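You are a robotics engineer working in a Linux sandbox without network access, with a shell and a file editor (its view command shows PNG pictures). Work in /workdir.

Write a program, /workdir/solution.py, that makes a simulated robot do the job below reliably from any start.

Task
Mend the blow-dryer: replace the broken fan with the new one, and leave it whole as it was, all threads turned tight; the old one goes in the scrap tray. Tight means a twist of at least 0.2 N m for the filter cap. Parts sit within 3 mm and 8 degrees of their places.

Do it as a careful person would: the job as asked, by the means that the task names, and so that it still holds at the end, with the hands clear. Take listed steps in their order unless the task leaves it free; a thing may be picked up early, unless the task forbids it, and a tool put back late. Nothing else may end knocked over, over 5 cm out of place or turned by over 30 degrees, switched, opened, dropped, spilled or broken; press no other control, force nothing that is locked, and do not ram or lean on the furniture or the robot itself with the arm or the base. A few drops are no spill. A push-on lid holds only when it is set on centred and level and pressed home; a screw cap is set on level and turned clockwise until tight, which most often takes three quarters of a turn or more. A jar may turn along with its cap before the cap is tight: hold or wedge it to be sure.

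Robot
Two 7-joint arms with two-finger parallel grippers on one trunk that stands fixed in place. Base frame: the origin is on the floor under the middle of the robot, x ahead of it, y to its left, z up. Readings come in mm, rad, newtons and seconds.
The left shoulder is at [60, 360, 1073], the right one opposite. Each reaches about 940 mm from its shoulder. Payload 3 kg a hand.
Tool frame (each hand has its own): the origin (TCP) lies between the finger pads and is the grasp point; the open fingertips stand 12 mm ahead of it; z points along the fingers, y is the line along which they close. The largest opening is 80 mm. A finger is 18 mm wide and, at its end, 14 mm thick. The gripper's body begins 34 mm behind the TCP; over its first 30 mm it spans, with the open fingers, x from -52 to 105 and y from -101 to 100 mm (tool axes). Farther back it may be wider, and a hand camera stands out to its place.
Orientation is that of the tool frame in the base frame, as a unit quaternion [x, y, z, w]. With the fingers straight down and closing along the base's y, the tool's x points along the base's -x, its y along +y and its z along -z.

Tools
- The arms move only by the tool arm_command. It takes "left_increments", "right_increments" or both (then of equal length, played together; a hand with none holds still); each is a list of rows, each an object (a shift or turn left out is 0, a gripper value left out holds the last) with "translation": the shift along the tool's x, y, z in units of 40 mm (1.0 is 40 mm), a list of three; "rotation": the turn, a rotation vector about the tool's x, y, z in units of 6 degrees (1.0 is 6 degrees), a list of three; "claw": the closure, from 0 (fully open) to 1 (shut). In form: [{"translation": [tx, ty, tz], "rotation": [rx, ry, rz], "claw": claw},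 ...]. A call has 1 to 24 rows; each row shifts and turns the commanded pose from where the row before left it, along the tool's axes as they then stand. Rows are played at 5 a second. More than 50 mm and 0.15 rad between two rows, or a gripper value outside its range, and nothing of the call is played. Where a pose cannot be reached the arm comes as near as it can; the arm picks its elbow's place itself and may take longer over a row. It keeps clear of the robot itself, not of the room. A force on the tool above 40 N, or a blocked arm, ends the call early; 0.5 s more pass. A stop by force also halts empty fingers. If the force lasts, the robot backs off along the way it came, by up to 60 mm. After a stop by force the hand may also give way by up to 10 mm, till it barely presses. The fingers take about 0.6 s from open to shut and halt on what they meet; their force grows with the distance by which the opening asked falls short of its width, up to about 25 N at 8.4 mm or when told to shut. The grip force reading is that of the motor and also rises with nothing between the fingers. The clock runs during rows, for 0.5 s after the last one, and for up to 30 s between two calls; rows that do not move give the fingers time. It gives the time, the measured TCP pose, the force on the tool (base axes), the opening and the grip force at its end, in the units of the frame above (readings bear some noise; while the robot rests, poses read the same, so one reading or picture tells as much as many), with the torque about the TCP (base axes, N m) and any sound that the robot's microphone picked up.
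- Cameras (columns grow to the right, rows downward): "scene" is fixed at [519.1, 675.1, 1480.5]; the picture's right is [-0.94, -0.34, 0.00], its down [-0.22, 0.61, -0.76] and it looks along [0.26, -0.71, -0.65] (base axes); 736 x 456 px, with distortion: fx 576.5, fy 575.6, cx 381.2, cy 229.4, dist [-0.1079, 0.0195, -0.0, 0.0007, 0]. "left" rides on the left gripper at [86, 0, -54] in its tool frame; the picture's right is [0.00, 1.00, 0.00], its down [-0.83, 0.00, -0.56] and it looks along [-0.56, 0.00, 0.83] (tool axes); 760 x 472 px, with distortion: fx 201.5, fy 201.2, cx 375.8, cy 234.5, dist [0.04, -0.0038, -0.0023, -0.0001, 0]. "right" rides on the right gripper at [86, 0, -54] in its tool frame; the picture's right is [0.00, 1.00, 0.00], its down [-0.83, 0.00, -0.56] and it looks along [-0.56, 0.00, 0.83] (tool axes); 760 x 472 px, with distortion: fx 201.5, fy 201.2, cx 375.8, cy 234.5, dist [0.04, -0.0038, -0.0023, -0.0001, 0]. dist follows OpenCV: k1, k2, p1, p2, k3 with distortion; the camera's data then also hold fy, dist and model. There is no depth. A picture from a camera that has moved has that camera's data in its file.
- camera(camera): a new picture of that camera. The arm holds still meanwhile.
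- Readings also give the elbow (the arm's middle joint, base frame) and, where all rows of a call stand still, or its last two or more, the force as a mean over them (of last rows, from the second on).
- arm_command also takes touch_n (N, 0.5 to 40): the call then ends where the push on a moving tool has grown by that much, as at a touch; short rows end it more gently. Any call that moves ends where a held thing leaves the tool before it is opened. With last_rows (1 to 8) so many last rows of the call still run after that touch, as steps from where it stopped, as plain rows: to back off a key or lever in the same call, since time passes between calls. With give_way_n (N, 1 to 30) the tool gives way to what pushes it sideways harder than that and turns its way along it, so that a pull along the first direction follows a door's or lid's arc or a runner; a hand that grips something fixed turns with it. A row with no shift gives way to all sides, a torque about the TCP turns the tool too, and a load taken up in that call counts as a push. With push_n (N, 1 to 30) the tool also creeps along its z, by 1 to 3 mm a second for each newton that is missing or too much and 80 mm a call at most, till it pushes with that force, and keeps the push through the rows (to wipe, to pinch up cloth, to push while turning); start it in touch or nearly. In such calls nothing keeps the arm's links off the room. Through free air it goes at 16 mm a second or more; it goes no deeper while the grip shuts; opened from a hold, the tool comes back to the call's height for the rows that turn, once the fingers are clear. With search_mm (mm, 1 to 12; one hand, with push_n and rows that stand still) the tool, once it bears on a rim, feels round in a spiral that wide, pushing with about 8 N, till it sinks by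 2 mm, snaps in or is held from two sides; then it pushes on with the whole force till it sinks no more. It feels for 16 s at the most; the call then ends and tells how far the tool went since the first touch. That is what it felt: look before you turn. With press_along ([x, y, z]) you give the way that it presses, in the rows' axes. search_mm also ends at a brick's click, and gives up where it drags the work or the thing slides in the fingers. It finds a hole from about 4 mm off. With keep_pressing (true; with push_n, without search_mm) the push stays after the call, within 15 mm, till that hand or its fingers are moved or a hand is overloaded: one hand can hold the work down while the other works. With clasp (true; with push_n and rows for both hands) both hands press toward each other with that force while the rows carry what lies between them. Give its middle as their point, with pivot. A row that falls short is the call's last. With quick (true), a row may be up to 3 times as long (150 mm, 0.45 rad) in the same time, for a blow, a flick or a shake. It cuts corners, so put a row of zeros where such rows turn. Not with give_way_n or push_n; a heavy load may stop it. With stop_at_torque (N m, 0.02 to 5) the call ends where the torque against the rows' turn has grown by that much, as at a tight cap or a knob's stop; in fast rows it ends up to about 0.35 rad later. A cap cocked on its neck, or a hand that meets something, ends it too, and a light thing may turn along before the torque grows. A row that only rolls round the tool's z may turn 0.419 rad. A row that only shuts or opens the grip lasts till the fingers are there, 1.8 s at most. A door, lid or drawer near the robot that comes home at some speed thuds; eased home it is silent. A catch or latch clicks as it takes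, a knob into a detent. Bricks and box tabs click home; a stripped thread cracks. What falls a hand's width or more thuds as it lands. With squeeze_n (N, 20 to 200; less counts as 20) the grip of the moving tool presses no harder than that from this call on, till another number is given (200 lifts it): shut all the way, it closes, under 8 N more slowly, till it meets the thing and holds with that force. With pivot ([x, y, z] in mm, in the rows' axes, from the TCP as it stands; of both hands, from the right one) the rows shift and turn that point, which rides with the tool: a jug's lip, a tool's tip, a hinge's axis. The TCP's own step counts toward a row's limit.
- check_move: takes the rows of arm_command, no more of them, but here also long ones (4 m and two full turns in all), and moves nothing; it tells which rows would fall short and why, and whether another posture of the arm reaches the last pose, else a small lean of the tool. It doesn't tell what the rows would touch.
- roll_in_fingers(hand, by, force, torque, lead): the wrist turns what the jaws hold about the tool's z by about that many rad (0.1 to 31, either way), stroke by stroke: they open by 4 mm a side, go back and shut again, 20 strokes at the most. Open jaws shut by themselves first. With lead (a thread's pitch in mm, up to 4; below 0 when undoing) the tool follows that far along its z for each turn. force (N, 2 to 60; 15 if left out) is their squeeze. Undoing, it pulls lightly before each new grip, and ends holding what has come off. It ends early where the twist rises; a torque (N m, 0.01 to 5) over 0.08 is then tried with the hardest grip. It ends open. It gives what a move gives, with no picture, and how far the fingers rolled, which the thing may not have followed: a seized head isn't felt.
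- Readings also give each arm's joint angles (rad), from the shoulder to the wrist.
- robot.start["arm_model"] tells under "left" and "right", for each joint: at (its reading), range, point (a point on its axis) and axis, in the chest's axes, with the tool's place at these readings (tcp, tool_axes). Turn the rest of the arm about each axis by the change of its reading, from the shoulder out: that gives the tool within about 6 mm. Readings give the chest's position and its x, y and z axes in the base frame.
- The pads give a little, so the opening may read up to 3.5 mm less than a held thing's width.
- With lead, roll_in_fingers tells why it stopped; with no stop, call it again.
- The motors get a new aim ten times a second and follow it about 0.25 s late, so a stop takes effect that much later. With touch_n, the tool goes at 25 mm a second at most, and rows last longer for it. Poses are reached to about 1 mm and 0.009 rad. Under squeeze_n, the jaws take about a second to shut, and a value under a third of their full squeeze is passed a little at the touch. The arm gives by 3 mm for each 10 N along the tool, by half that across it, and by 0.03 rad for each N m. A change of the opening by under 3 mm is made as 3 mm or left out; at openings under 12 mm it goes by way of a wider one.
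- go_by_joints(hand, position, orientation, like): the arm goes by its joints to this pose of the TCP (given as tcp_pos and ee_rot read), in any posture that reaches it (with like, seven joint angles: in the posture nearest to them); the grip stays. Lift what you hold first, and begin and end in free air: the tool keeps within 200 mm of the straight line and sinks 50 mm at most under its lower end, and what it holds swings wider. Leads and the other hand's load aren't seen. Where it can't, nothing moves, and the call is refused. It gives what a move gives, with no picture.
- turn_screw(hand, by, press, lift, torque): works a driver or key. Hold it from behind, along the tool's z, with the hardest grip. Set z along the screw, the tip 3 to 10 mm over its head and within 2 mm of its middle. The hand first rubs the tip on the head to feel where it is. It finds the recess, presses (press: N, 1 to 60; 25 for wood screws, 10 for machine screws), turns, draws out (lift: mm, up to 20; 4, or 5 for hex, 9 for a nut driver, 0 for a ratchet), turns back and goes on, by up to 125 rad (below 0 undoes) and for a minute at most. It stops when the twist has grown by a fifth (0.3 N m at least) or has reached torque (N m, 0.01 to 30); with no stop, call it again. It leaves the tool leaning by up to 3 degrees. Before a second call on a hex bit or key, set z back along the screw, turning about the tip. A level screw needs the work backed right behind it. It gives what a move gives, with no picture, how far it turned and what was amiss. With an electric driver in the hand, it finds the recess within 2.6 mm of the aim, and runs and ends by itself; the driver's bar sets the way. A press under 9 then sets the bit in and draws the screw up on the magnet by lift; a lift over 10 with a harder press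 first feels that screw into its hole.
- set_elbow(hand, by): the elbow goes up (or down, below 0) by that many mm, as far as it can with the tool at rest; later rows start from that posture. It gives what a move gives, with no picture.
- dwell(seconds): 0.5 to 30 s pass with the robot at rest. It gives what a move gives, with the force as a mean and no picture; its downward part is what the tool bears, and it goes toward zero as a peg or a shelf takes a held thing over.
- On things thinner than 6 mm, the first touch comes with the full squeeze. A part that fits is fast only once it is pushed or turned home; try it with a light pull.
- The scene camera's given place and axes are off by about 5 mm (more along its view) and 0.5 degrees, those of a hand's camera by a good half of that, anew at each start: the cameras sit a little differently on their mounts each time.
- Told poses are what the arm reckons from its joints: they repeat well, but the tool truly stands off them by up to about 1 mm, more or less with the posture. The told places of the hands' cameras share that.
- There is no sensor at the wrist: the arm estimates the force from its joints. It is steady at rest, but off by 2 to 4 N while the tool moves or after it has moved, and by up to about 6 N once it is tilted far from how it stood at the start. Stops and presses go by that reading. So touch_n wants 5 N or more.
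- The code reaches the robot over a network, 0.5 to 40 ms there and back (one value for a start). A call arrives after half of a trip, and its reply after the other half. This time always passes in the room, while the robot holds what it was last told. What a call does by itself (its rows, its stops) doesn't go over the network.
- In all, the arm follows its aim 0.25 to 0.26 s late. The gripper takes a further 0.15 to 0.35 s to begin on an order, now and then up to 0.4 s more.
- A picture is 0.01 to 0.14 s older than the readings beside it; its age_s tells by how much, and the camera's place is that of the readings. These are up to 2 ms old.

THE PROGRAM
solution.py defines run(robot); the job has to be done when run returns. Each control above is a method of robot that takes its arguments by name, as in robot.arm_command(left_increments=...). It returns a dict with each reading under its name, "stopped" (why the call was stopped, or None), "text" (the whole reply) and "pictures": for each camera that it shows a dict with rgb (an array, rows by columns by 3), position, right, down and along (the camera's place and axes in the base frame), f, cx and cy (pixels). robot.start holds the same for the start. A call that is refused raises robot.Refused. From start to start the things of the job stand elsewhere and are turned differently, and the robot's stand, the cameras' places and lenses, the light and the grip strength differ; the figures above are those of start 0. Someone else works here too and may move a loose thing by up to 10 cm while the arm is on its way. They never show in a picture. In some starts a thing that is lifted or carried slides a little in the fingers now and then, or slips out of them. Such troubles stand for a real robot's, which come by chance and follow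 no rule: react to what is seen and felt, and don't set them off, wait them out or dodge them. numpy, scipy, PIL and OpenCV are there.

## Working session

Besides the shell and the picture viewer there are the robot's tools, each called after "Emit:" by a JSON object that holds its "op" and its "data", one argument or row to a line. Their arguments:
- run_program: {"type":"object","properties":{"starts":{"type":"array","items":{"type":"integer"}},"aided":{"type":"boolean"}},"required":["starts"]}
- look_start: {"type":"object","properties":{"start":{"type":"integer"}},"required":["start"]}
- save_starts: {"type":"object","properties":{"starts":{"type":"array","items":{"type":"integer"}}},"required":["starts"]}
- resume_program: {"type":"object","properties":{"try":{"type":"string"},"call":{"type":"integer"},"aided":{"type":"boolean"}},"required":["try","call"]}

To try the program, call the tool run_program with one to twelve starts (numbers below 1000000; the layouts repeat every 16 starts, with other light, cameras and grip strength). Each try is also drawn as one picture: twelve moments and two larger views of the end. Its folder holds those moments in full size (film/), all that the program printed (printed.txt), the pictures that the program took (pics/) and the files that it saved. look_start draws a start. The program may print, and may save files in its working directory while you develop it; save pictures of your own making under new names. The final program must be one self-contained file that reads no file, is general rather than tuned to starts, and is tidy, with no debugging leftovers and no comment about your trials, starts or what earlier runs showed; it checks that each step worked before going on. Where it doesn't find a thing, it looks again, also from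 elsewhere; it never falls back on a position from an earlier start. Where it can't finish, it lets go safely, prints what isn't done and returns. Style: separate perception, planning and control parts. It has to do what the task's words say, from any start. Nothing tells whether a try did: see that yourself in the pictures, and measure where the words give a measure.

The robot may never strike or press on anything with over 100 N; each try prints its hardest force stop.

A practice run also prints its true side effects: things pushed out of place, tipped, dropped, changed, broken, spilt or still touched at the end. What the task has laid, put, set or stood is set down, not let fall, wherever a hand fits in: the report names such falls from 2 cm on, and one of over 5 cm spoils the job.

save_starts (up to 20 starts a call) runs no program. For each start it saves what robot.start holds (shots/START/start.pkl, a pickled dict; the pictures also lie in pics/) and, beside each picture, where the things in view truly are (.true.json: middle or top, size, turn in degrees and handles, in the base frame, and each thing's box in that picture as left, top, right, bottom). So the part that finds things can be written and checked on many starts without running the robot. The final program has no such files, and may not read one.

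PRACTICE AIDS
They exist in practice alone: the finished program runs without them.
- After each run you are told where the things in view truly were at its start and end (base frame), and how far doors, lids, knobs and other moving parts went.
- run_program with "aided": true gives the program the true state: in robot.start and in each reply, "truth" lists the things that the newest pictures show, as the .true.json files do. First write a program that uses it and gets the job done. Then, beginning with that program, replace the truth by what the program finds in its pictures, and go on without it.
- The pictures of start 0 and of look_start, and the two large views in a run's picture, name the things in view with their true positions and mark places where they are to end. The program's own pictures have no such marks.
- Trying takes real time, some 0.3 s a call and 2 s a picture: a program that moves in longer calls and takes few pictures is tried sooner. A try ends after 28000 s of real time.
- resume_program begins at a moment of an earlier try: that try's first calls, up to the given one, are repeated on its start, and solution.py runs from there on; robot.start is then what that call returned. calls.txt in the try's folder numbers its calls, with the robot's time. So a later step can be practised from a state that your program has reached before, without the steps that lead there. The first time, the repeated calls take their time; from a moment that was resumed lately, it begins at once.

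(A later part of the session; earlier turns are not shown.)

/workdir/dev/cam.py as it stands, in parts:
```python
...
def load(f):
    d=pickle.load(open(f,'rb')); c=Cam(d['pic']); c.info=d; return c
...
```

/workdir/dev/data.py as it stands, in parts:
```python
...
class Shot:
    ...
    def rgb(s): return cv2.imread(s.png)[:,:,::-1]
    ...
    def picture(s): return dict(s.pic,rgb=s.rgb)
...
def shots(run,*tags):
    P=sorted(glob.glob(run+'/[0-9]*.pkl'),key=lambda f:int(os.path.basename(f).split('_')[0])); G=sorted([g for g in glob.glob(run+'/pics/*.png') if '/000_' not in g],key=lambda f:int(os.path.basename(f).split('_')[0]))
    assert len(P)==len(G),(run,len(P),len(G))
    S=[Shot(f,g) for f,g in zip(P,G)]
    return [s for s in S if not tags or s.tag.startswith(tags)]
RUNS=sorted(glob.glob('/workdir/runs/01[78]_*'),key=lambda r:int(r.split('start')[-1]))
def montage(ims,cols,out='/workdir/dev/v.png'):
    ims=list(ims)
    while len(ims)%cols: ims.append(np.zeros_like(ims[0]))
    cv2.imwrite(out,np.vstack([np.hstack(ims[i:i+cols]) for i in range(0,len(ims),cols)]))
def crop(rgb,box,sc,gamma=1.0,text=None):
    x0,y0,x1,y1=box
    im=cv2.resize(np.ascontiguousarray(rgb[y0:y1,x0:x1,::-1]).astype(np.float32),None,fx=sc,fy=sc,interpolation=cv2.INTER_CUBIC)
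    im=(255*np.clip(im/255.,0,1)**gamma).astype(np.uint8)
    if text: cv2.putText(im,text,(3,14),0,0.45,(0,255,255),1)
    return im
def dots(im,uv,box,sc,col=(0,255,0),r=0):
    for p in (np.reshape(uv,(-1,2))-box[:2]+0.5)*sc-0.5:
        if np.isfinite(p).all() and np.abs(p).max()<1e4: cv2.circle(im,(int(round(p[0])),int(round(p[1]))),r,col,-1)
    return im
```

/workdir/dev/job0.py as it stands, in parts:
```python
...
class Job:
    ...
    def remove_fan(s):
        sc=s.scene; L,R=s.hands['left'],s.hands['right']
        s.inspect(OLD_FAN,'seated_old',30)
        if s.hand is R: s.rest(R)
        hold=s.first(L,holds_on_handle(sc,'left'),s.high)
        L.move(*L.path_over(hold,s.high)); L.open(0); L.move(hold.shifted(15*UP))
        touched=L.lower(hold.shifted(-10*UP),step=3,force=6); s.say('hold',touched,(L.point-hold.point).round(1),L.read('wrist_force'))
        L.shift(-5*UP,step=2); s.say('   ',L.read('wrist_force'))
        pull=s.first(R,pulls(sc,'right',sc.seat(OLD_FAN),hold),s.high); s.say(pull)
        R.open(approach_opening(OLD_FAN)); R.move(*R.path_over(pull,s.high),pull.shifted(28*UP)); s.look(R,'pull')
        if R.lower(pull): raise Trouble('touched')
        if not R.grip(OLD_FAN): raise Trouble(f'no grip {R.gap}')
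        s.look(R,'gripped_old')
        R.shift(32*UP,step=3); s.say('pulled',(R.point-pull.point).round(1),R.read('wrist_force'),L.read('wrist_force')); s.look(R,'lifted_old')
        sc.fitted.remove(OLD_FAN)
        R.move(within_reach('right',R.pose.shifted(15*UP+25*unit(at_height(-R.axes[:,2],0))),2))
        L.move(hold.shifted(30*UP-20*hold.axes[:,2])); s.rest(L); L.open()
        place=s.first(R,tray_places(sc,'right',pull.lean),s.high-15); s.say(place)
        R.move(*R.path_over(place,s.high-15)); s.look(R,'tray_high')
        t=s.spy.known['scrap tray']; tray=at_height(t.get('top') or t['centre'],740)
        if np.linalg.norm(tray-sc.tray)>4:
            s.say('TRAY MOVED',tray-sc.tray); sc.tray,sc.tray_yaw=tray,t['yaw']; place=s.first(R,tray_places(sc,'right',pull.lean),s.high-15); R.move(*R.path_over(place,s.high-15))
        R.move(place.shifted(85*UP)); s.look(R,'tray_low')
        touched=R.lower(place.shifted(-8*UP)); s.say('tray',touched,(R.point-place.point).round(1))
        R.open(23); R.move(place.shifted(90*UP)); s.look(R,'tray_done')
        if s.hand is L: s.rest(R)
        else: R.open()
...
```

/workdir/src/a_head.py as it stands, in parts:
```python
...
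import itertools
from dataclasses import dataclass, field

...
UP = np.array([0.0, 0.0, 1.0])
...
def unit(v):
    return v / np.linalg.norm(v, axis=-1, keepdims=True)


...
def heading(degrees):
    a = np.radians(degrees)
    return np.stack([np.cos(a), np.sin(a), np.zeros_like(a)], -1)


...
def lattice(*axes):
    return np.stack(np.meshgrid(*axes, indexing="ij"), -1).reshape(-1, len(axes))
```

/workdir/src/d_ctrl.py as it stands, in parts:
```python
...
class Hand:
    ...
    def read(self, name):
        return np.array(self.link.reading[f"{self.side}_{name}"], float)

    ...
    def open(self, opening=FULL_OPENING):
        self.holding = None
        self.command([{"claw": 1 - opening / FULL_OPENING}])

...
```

```bash
cd /workdir; python - <<'E'
import sys; sys.path.insert(0,'dev')
from data import *
np.set_printoptions(suppress=True,linewidth=200)
S=[s for s in shots(RUNS[0]) if s.side=='left']
M0=None
for s in S[:26]:
    M=np.array([s.pic['right'],s.pic['down'],s.pic['along']]); M=Rot.from_matrix(M).as_matrix()
    Mt=M@s.R
    if M0 is None: M0=np.array([[0,1,0],[-.8271,0,-.562],[-.562,0,.8271]])
    print(s.tag.ljust(16),s.p,(np.array(s.pic['position'])-s.p-s.R@[86.3,0,-54]).round(1),Rot.from_matrix(M0.T@Mt).as_rotvec(degrees=True).round(2),np.round(s.q,3),s.pic.get('age_s'))
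print(S[0].pic)
E
```

```text
wide             [ 599.7  200.  1071.3] [-0.6 -0.5 -0.2] [-0.05 -0.11  0.08] [-0.001  1.     0.     0.   ] 0.032
survey           [615.6  72.9 991.1] [-0.9 -0.3  0.2] [-0.04 -0.15  0.13] [0.003 1.    0.    0.002] 0.016
survey           [617.7 200.7 988.7] [-1.  -0.2  0.1] [-0.1  -0.12  0.04] [-0.001  1.     0.002 -0.002] 0.014
survey           [718.2 211.8 991.4] [-1.  -0.4 -0.2] [-0.08 -0.02  0.09] [ 0.     1.    -0.002 -0.002] 0.038
seated_cap       [727.5  11.8 944.5] [-0.8 -0.1  0.1] [-0.16 -0.01  0.11] [ 0.575  0.818  0.    -0.001] 0.025
seated_cap       [728.3  12.  945.6] [-0.8 -0.2  0.2] [-0.07 -0.14  0.04] [-0.002  1.    -0.001  0.   ] 0.017
gripped_cap      [727.9  12.1 895.4] [-0.9  0.3 -0. ] [-0.1  -0.13  0.02] [-0.002  1.     0.     0.   ] 0.036
lifted_cap       [727.4  13.5 954.8] [-1.1 -0.3 -0.1] [ 0.05 -0.03  0.07] [-0.644  0.765 -0.002 -0.004] 0.021
carried_cap      [613.8  71.7 802.1] [-0.8 -0.5  0. ] [-0.06 -0.2   0.12] [-0.003  1.     0.001  0.003] 0.046
parked_cap       [612.5  72.  832. ] [-1.  -0.5 -0.2] [-0.01 -0.08  0.06] [ 0.     1.    -0.001  0.   ] 0.014
seated_basket    [728.4  11.9 937.2] [-0.9 -0.4  0.3] [-0.11  0.04  0.05] [ 0.573  0.819  0.001 -0.003] 0.036
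seated_basket    [728.4  11.6 937.1] [-1.1 -0.5  0. ] [-0.03 -0.16  0.06] [-0.001  1.     0.     0.002] 0.017
gripped_basket   [728.5  11.7 892.4] [-1.  -0.3 -0.1] [-0.07 -0.05  0.01] [-0.001  1.    -0.004 -0.001] 0.039
lifted_basket    [728.3  11.6 954.9] [-1.  -0.5 -0.1] [-0.09 -0.09  0.02] [-0.001  1.     0.     0.001] 0.03
carried_basket   [612.3 -77.3 794.1] [-1.  -0.6 -0.2] [-0.07 -0.09  0.15] [ 0.004  1.     0.001 -0.001] 0.028
parked_basket    [612.6 -78.4 823.2] [-0.6 -0.4  0.2] [-0.11 -0.1   0.07] [0.003 1.    0.    0.002] 0.026
seated_old       [727.4  12.7 925.1] [-0.9 -0.6 -0.1] [-0.12  0.09  0.01] [0.573 0.82  0.    0.001] 0.017
seated_old       [728.2  11.8 925.6] [-1.  -0.3  0.3] [-0.05 -0.08 -0.01] [-0.002  1.    -0.002 -0.002] 0.022
shaft            [728.   11.9 906.4] [-1.1 -0.5 -0. ] [-0.08  0.05  0.01] [ 0.573  0.82  -0.001 -0.001] 0.015
shaft            [728.1  11.6 908.8] [-0.9 -0.2 -0.3] [-0.04 -0.06  0.04] [0.002 1.    0.    0.   ] 0.039
fetch_high_fan   [708.7 174.6 949.4] [-1.2 -0.9 -0.2] [-0.15  0.05  0.15] [0.609 0.793 0.    0.003] 0.034
fetch_low_fan    [708.6 174.8 810.4] [-1.1 -0.1  0.3] [-0.11 -0.    0.04] [ 0.607  0.795  0.002 -0.003] 0.015
picked_fan       [708.4 174.  764.6] [-1.  -0.7  0.1] [-0.08  0.08  0.05] [ 0.611  0.792 -0.001  0.001] 0.04
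raised_fan       [709.7 174.1 805.7] [-1.2 -0.3  0.1] [-0.08  0.04  0.08] [ 0.607  0.794 -0.002 -0.002] 0.02
over_fan         [727.7  11.3 926.2] [-1.2 -0.4  0.1] [-0.2   0.03  0.14] [0.608 0.794 0.001 0.001] 0.044
inserted_fan     [729.2  11.6 896.9] [-1.3 -0.6  0.1] [-0.1   0.08  0.07] [0.608 0.794 0.    0.   ] 0.032
{'position': array([ 512.8,  199.3, 1125.1]), 'right': array([-0.0034,  1.    , -0.0008]), 'down': array([0.8283, 0.0033, 0.5604]), 'along': array([ 0.5604,  0.0013, -0.8283]), 'f': 201.5, 'cx': 375.8, 'cy': 234.5, 'fy': 201.2, 'dist': array([ 0.04  , -0.0038, -0.0023, -0.0001,  0.    ]), 'model': 'radial', 'age_s': 0.032}
```

```bash
cd /workdir; cat > src/b1_view.py <<'E'

# ---------------------------------------------------------------------------------------------
# Perception
# ---------------------------------------------------------------------------------------------

class View:
    """A hand camera's picture, with the pose and opening of the hand that took it."""

    def __init__(self, picture, tcp, tool, gap, mount=None):
        self.rgb = np.ascontiguousarray(picture["rgb"], np.float32)
        self.tcp, self.tool, self.gap = tcp, tool, gap
        self.focal = np.array([picture["f"], picture.get("fy", picture["f"])])
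        self.centre = np.array([picture["cx"], picture["cy"]])
        self.dist = np.array(picture.get("dist", np.zeros(5)), float)
        told_axes = Rotation.from_matrix([picture["right"], picture["down"], picture["along"]]).as_matrix()
        self.mount = mount or ((np.array(picture["position"]) - tcp) @ tool, told_axes @ tool)

    @property
    def origin(self):
        return self.tcp + self.tool @ self.mount[0]

    @cached_property
    def smooth(self):
        return cv2.GaussianBlur(self.rgb, (0, 0), 0.7)

    @cached_property
    def grey(self):
        return self.smooth.mean(2)

    def project(self, points):
        local = (points - self.origin) @ (self.tool @ self.mount[1].T)
        depth = np.maximum(local[..., 2], 1e-3)
        x, y = np.clip(local[..., 0] / depth, -3, 3), np.clip(local[..., 1] / depth, -3, 3)
        k1, k2, p1, p2, k3 = self.dist
        r2 = np.minimum(x * x + y * y, 6.0)
        gain = 1 + r2 * (k1 + r2 * (k2 + r2 * k3))
        bent = [x * gain + 2 * p1 * x * y + p2 * (r2 + 2 * x * x), y * gain + 2 * p2 * x * y + p1 * (r2 + 2 * y * y)]
        return np.stack(bent, -1) * self.focal + self.centre

    def sees(self, points, pixels):
        """Which points lie in the picture and are not hidden by this hand."""
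        height, width = self.rgb.shape[:2]
        seen = ((pixels > 1) & (pixels < (width - 2, height - 2))).all(-1)
        lens, local = self.mount[0], (points - self.tcp) @ self.tool
        ray = local - lens
        for x in (10.0, 0.0, -10.0):
            share = (x - lens[0]) / np.minimum(ray[..., 0], -1e-6)
            side, z = np.abs(lens[1] + share * ray[..., 1]) - self.gap / 2, lens[2] + share * ray[..., 2]
            finger = (z < 13.5) & (side > -1.5 + np.clip(-12 - z, 0, 8)) & (side < 16 + np.clip(-4 - z, 0, 14))
            seen &= (share > 1) | ~(finger | (z < -26))
        return seen


def sample(image, pixels):
    flat = pixels.reshape(-1, 2).astype(np.float32)
    padded = np.pad(flat, ((0, -len(flat) % 1024), (0, 0))).reshape(-1, 1024, 2)
    values = cv2.remap(image, padded, None, cv2.INTER_LINEAR, borderMode=cv2.BORDER_REPLICATE)
    return values.reshape(-1, *image.shape[2:])[:len(flat)].reshape(pixels.shape[:-1] + image.shape[2:])


@dataclass
class Outline:
    """Edge points, their tangents and outward directions, and whether outside is lighter (1), darker (-1)
    or either (0)."""
    points: np.ndarray
    tangents: np.ndarray
    outward: np.ndarray
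    lighter: np.ndarray

    @staticmethod
    def join(pieces):
        return Outline(*[np.concatenate([getattr(piece, name) for piece in pieces])
                         for name in ("points", "tangents", "outward", "lighter")])

    @staticmethod
    def line(start, end, outward, lighter, count=16):
        points = np.linspace(start, end, count)
        return Outline(points, np.tile(unit(points[-1] - points[0]), (count, 1)), np.tile(outward, (count, 1)),
                       np.full(count, lighter))

    @staticmethod
    def arc(radius, z, first, last, lighter, spacing=1.3):
        angles = np.linspace(first, last, int(np.radians(last - first) * radius / spacing) + 2)
        return Outline(radius * heading(angles) + z * UP, heading(angles + 90), heading(angles),
                       np.full(len(angles), lighter))

    def placed(self, origin, axes=np.eye(3)):
        return Outline(origin + self.points @ axes.T, self.tangents @ axes.T, self.outward @ axes.T, self.lighter)

    def where(self, keep):
        return Outline(self.points[keep], self.tangents[keep], self.outward[keep], self.lighter[keep])


def edge_strength(view, outline, points, reach):
    """For each set of points (a shifted copy of the outline's), how well each lies on an edge, from -1 to 1."""
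    here = view.project(outline.points)
    normals = unit((view.project(outline.points + 0.1 * outline.tangents) - here)[:, ::-1] * (1, -1))
    normals *= np.sign(((view.project(outline.points + 0.1 * outline.outward) - here) * normals).sum(1))[:, None]
    pixels = view.project(points)
    step = sample(view.grey, pixels + reach * normals) - sample(view.grey, pixels - reach * normals)
    step = np.where(outline.lighter == 0, np.abs(step), step * outline.lighter)
    return step / (np.abs(step) + 0.25 * np.median(view.grey[::8, ::8]))


def climb(score, start, span, finest=0.05):
    """Coarse-to-fine grid search for the parameters with the highest score; score(trials, coarseness)."""
    best, span = np.array(start, float), np.array(span, float)
    ticks = np.linspace(-1, 1, 13)
    while True:
        trials = best + lattice(*[ticks * s if s else [0.0] for s in span])
        spacing = span * (ticks[1] - ticks[0])
        values = score(trials, spacing.max())
        best = trials[np.argmax(values)]
        if spacing.max() <= finest:
            return best, float(values.max())
        span, ticks = spacing * 1.2, np.linspace(-1, 1, 5)


PAD = dict(half_width=9.0, back=-8.0, tip=11.0, outer=9.0)


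def pad_outline(gap):
    """The dark finger pads as the hand's own camera sees them, in the tool frame."""
    a, back, tip = PAD["half_width"], PAD["back"], PAD["tip"]
    pieces = []
    for side in (1.0, -1.0):
        inner, outer = side * (gap / 2 + 2.5), side * (gap / 2 + PAD["outer"])
        pieces += [Outline.line((a, inner, tip), (a, outer - side, tip), (0, 0, 1), 1, 10),
                   Outline.line((a, outer, tip - 2), (a, outer, back + 2), (0, side, 0), 1),
                   Outline.line((a - 3, outer, back), (2 - a, outer, back), (0, side, 0), 1),
                   Outline.line((-a, inner, back), (-a, outer - side, back), (-1, 0, 0), 1, 10)]
    return Outline.join(pieces)


def calibrated_mount(views):
    """Where the camera truly sits on the hand, found from where it sees the hand's own open pads."""
    place, axes = views[0].mount
    for view in views:
        view.mount = (place, axes)
    outlines = [pad_outline(view.gap).placed(view.tcp, view.tool) for view in views]

    def score(shifts, coarseness):
        return np.mean([edge_strength(view, outline, outline.points - (shifts @ view.tool.T)[:, None],
                                      max(0.8, 1.2 * coarseness)).mean(1)
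                        for view, outline in zip(views, outlines)], axis=0)

    shift, quality = climb(score, np.zeros(3), (10, 10, 10))
    return (place + shift, axes), quality

E
sed -i 's/^from dataclasses import dataclass, field$/from dataclasses import dataclass, field\nfrom functools import cached_property/' src/a_head.py
cat > dev/env.py <<'E'
import sys,glob,time,pickle; sys.path.insert(0,'/workdir/dev')
from data import *
for _f in sorted(glob.glob('/workdir/src/[abc]*.py')): exec(compile(open(_f).read(),_f,'exec'))
np.set_printoptions(suppress=True,linewidth=200,precision=2)
NOM=(np.array([86.3,0,-54.]),Rot.from_matrix([[0,1,0],[-.8271,0,-.562],[-.562,0,.8271]]).as_matrix())
def V(s,mount=None): return View(s.picture,s.p,s.R,s.gap,mount or MOUNT.get((s.run,s.side),NOM))
try: MOUNT=pickle.load(open('/workdir/dev/mounts.pkl','rb'))
except Exception: MOUNT={}
E
cat > dev/cal0.py <<'E'
exec(open('/workdir/dev/env.py').read())
from scipy.optimize import minimize
C=[]
for run in RUNS:
    for side in ('left','right'):
        S=[s for s in shots(run) if s.side==side and s.gap>79.5 and s.tag in('wide','survey')][:3]
        vs=[V(s,NOM) for s in S]; m,q=calibrated_mount(vs)
        S2=[s for s in shots(run) if s.side==side and s.tag in('pull','tray_done','fitted_fan','tray_high')][:3]
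        C.append((run,side,vs+[V(s,NOM) for s in S2],m[0]-NOM[0]))
print(np.array([c[3] for c in C]).mean(0),np.array([c[3] for c in C]).std(0))
def sc(vs,sh):
    t=0
    for v in vs:
        o=pad_outline(v.gap).placed(v.tcp,v.tool); t+=edge_strength(v,o,o.points-v.tool@sh,0.8).mean()
    return t/len(vs)
for outer in (7,8,9,10):
  for a in (8,9):
    res=[]
    for run,side,vs,sh in C[:10]:
        if len(vs)<4: continue
        def f(x):
            PAD.update(half_width=a,outer=outer,tip=10,back=-8); PAD.update(half_width=x[3],outer=x[4],back=10-x[5]); return -sc(vs,x[:3])
        x0=np.r_[sh,a,outer,18]
        r=minimize(f,x0,method='Nelder-Mead',options=dict(initial_simplex=x0+np.vstack([np.zeros(6),np.eye(6)]),xatol=0.02,fatol=1e-4,maxfev=600))
        res.append(np.r_[r.x,r.fun])
    print(np.array(res)); break
  if outer==8: break
E
python dev/cal0.py
```

```text
[-0.39  0.05 -2.77] [3.02 1.59 3.76]
[[-2.7  -1.34  2.64  7.01  7.57 16.71 -0.34]
 [-2.87 -1.    0.97  6.67  7.98 18.21 -0.38]
 [ 8.75  1.19 -9.4   8.23  8.51 17.87 -0.25]
 [ 2.84 -0.06 -3.32  9.71  8.39 13.3  -0.59]
 [-3.77 -0.9   2.11  6.44  7.79 18.24 -0.34]
 [ 0.93  0.03 -2.93  6.55  7.88 17.85 -0.38]
 [-0.91  1.62 -3.96  6.63  7.78 17.97 -0.38]
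 [-0.6   1.03 -6.58  6.17  7.7  18.57 -0.35]
 [ 6.58  2.17 -9.95  5.21  7.78 20.22 -0.4 ]]
[[-3.41 -1.27  5.18  9.37  8.41 13.35 -0.54]
 [-3.33 -1.03  4.    9.96  9.09 13.82 -0.54]
 [ 8.95  1.18 -9.43  8.31  8.59 17.76 -0.25]
 [ 4.64  0.04 -4.44 10.3   9.12 13.32 -0.57]
 [-4.71 -0.94  5.66  9.63  8.89 13.61 -0.55]
 [-0.1   0.01  0.44  9.86  8.79 13.28 -0.56]
 [-1.88  1.63 -0.4   9.81  8.64 13.21 -0.56]
 [-1.35  1.12 -2.72  9.79  8.97 13.14 -0.55]
 [ 3.88  2.12 -3.77  9.86  8.5  12.96 -0.57]]
```

```bash
cd /workdir; cat > dev/cal1.py <<'E'
exec(open('/workdir/dev/env.py').read())
PAD.update(half_width=9.8,outer=8.8,tip=10,back=-3.3)
ims=[]
for run in (RUNS[0],RUNS[4],RUNS[1]):
    S=[s for s in shots(run) if s.side=='left' and s.gap>79.5]
    vs=[V(s,NOM) for s in S[:3]]; m,q=calibrated_mount(vs); print(m[0]-NOM[0],q)
    med=np.median(np.array([s.rgb for s in S]).astype(float),0)
    v=V(S[0],m); o=pad_outline(v.gap).placed(v.tcp,v.tool); box=np.array([235,275,515,365])
    ims.append(dots(crop(med,box,6,0.6),v.project(o.points),box,6,r=1))
montage(ims,1)
E
python dev/cal1.py
```

```text
[-2.42 -1.34  4.76] 0.5277340892639991
[-1.67  1.09 -2.54] 0.5652856242219145
[ 0.38 -2.35 -1.18] 0.5724956013818447
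```

View /workdir/dev/v.png

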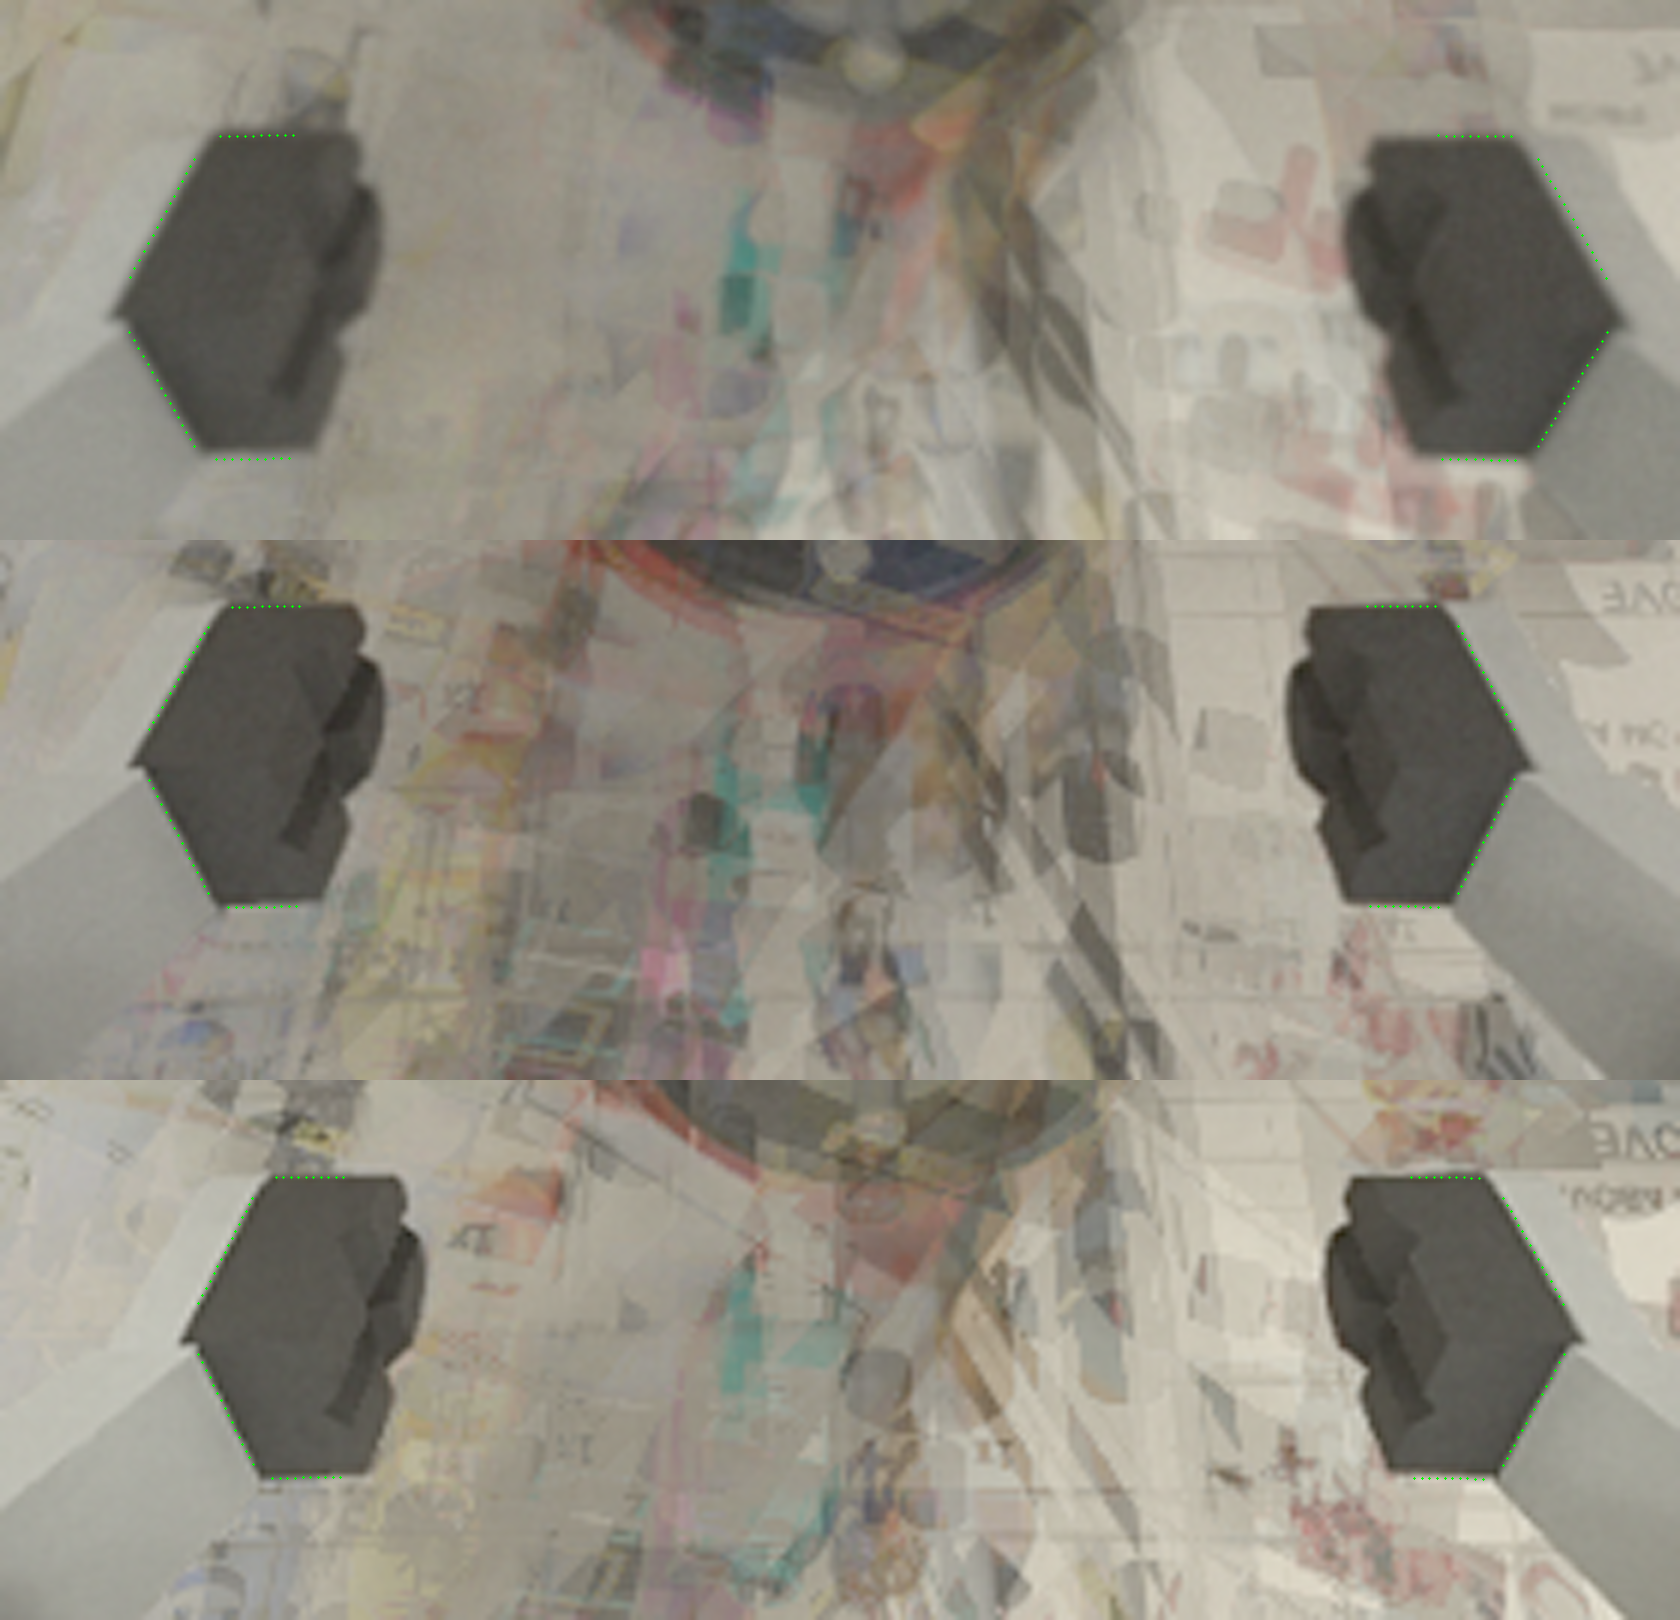

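```bash
cd /workdir; cat > dev/cal2.py <<'E'
exec(open('/workdir/dev/env.py').read())
from scipy.optimize import minimize
P=dict(tip=11.,y1=8.8,y2=8.8,y3=8.3,z3=-3.,y4=8.3,z4=-3.,zb=-3.,a=9.,b=-9.)
def pad_outline(gap):
    pieces=[]; a,b=P['a'],P['b']
    for side in (1.,-1.):
        y=lambda v: side*(gap/2+v)
        pieces+=[Outline.line((a,y(1.5),P['tip']),(a,y(7.5),P['tip']),(0,0,1),1,12),
                 Outline.line((a,y(P['y1']),9.5),(a,y(P['y2']),-1),(0,side,0),1),
                 Outline.line((6,y(P['y3']),P['zb']),(-7,y(P['y4']),P['zb']),(0,side,0),1),
                 Outline.line((b,y(1.5),P['zb']),(b,y(7),P['zb']),(-1,0,0),1,12)]
    return Outline.join(pieces)
C=[]
for run in RUNS:
    for side in ('left','right'):
        S=[s for s in shots(run) if s.side==side and s.gap>79.5 and s.tag in('wide','survey')][:2]
        S2=[s for s in shots(run) if s.side==side and s.tag in('pull','tray_done','fitted_fan','tray_high','raised_fan')][:2]
        if len(S2)==2: C.append([[V(s,NOM) for s in S+S2],None])
def total(x):
    for k,v in zip(K,x): P[k]=v
    t=0
    for vs,sh in C:
        for v in vs:
            o=pad_outline(v.gap).placed(v.tcp,v.tool); t+=edge_strength2(v,o,o.points-v.tool@sh)
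    return -t/len(C)/4
def edge_strength2(v,o,pts): return edge_strength(v,o,pts,0.8).mean()
for c in C:
    for v in c[0]:
        v.grey; v.__dict__.pop('smooth')
    c[1]=calibrated_mount(c[0][:2])[0][0]-NOM[0]
    for v in c[0]: v.mount=NOM
K=['y1','y2','y3','y4','zb']
def percam(c,x0):
    def f(x):
        for k,v in zip(K,x[3:]): P[k]=v
        return -np.mean([edge_strength2(v,o,o.points-v.tool@x[:3]) for v in c[0] for o in [pad_outline(v.gap).placed(v.tcp,v.tool)]])
    r=minimize(f,x0,method='Powell',options=dict(xtol=0.01,ftol=1e-5,direc=np.eye(len(x0))*0.3,maxfev=1500)); return np.r_[r.x,r.fun]
x0=[8.8,8.8,8.3,8.3,-3.]
R=np.array([percam(c,np.r_[c[1],x0]) for c in C[::2]]); print(R); print(np.median(R,0))
E
time python dev/cal2.py; python - <<'E'
exec(open('/workdir/dev/env.py').read())
ims=[]
for run in (RUNS[0],RUNS[5],RUNS[12]):
    S=shots(run)
    for tag in ('seated_cap','seated_basket','seated_old','shaft','fetch_low_fan','fetch_low_basket'):
        s=[s for s in S if s.tag==tag][-1]; ims.append(crop(s.rgb,(300,160,450,330),2.2,0.7,tag))
montage(ims,6)
E
```

```text
[[-3.36 -1.26  5.59  8.73  8.73  8.12  8.04 -3.18 -0.53]
 [ 0.13 -2.43 -0.66  9.22  9.32  8.3   8.32 -3.28 -0.59]
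 [-5.32 -0.95  6.83  9.03  9.05  8.25  8.22 -3.07 -0.49]
 [-2.31  1.62  0.45  8.91  8.95  8.12  8.06 -3.06 -0.57]
 [ 3.88  2.15 -3.39  8.94  8.95  8.12  8.11 -3.09 -0.57]
 [-3.53  1.7   4.46  8.88  8.92  8.03  8.03 -3.33 -0.6 ]
 [-1.85 -1.34  2.36  9.03  9.1   8.06  8.13 -3.2  -0.58]
 [-2.29  3.05  5.25  8.98  8.94  8.07  8.11 -3.38 -0.58]
 [-3.04 -1.57  7.75  8.92  9.01  8.07  8.11 -3.26 -0.59]
 [-3.29 -0.22  4.34  8.87  8.93  8.03  7.98 -3.44 -0.59]
 [-2.13  0.77  5.1   8.86  8.9   8.15  8.15 -3.12 -0.57]
 [ 0.62 -0.34  3.08  8.84  8.92  8.01  8.06 -3.39 -0.63]]
[-2.3  -0.28  4.4   8.92  8.94  8.09  8.11 -3.23 -0.58]
real	0m20.667s
user	0m20.288s
sys	0m0.604s
```

View /workdir/dev/v.png

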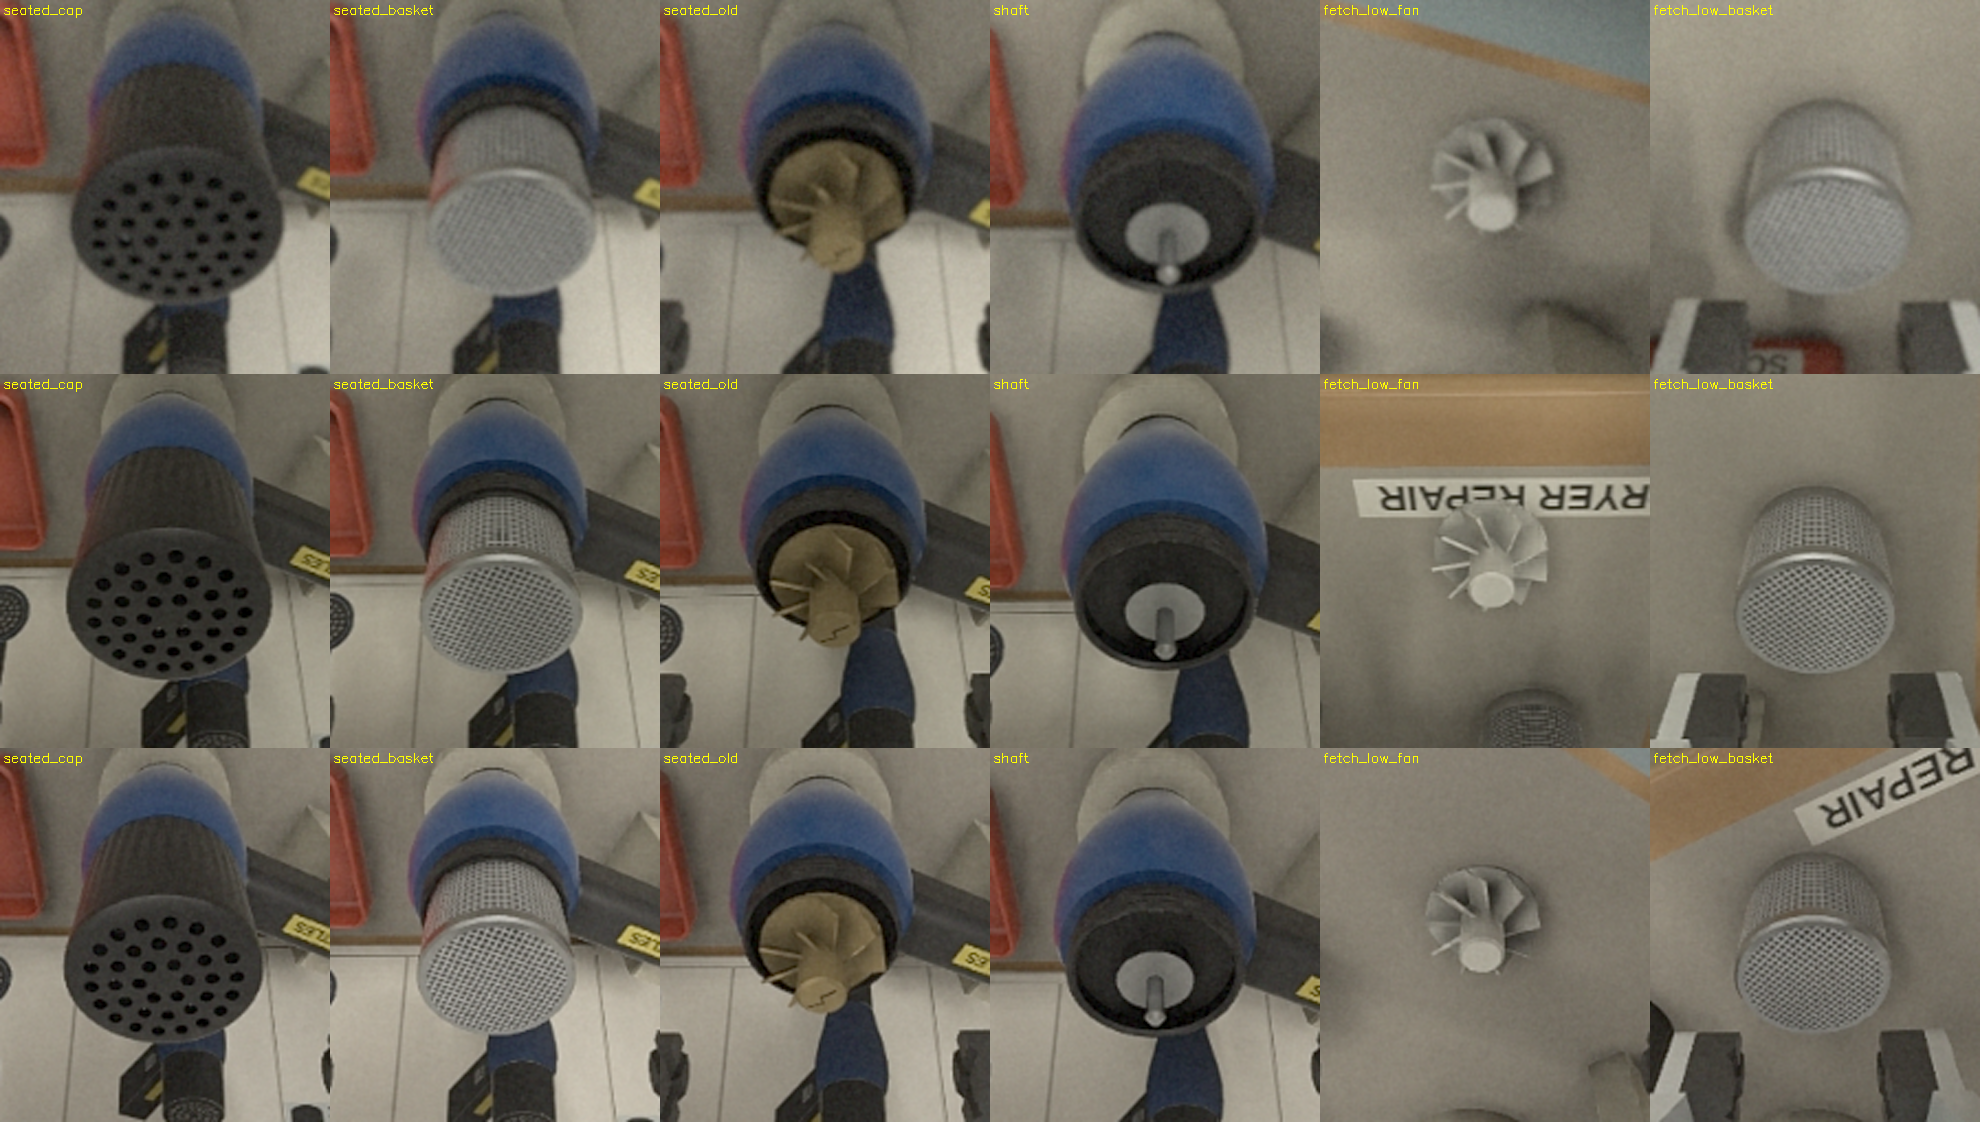

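```bash
cd /workdir; python - <<'E'
exec(open('/workdir/dev/env.py').read())
ims=[]
for run in (RUNS[0],RUNS[5],RUNS[8]):
    S=shots(run)
    for tag in ('raised_fan','over_fan','raised_basket','over_basket','raised_cap','over_cap'):
        s=[s for s in S if s.tag==tag][-1]; ims.append(crop(s.rgb,(280,170,470,385),1.7,0.7,tag))
montage(ims,6)
E
```

```text
(no output)
```

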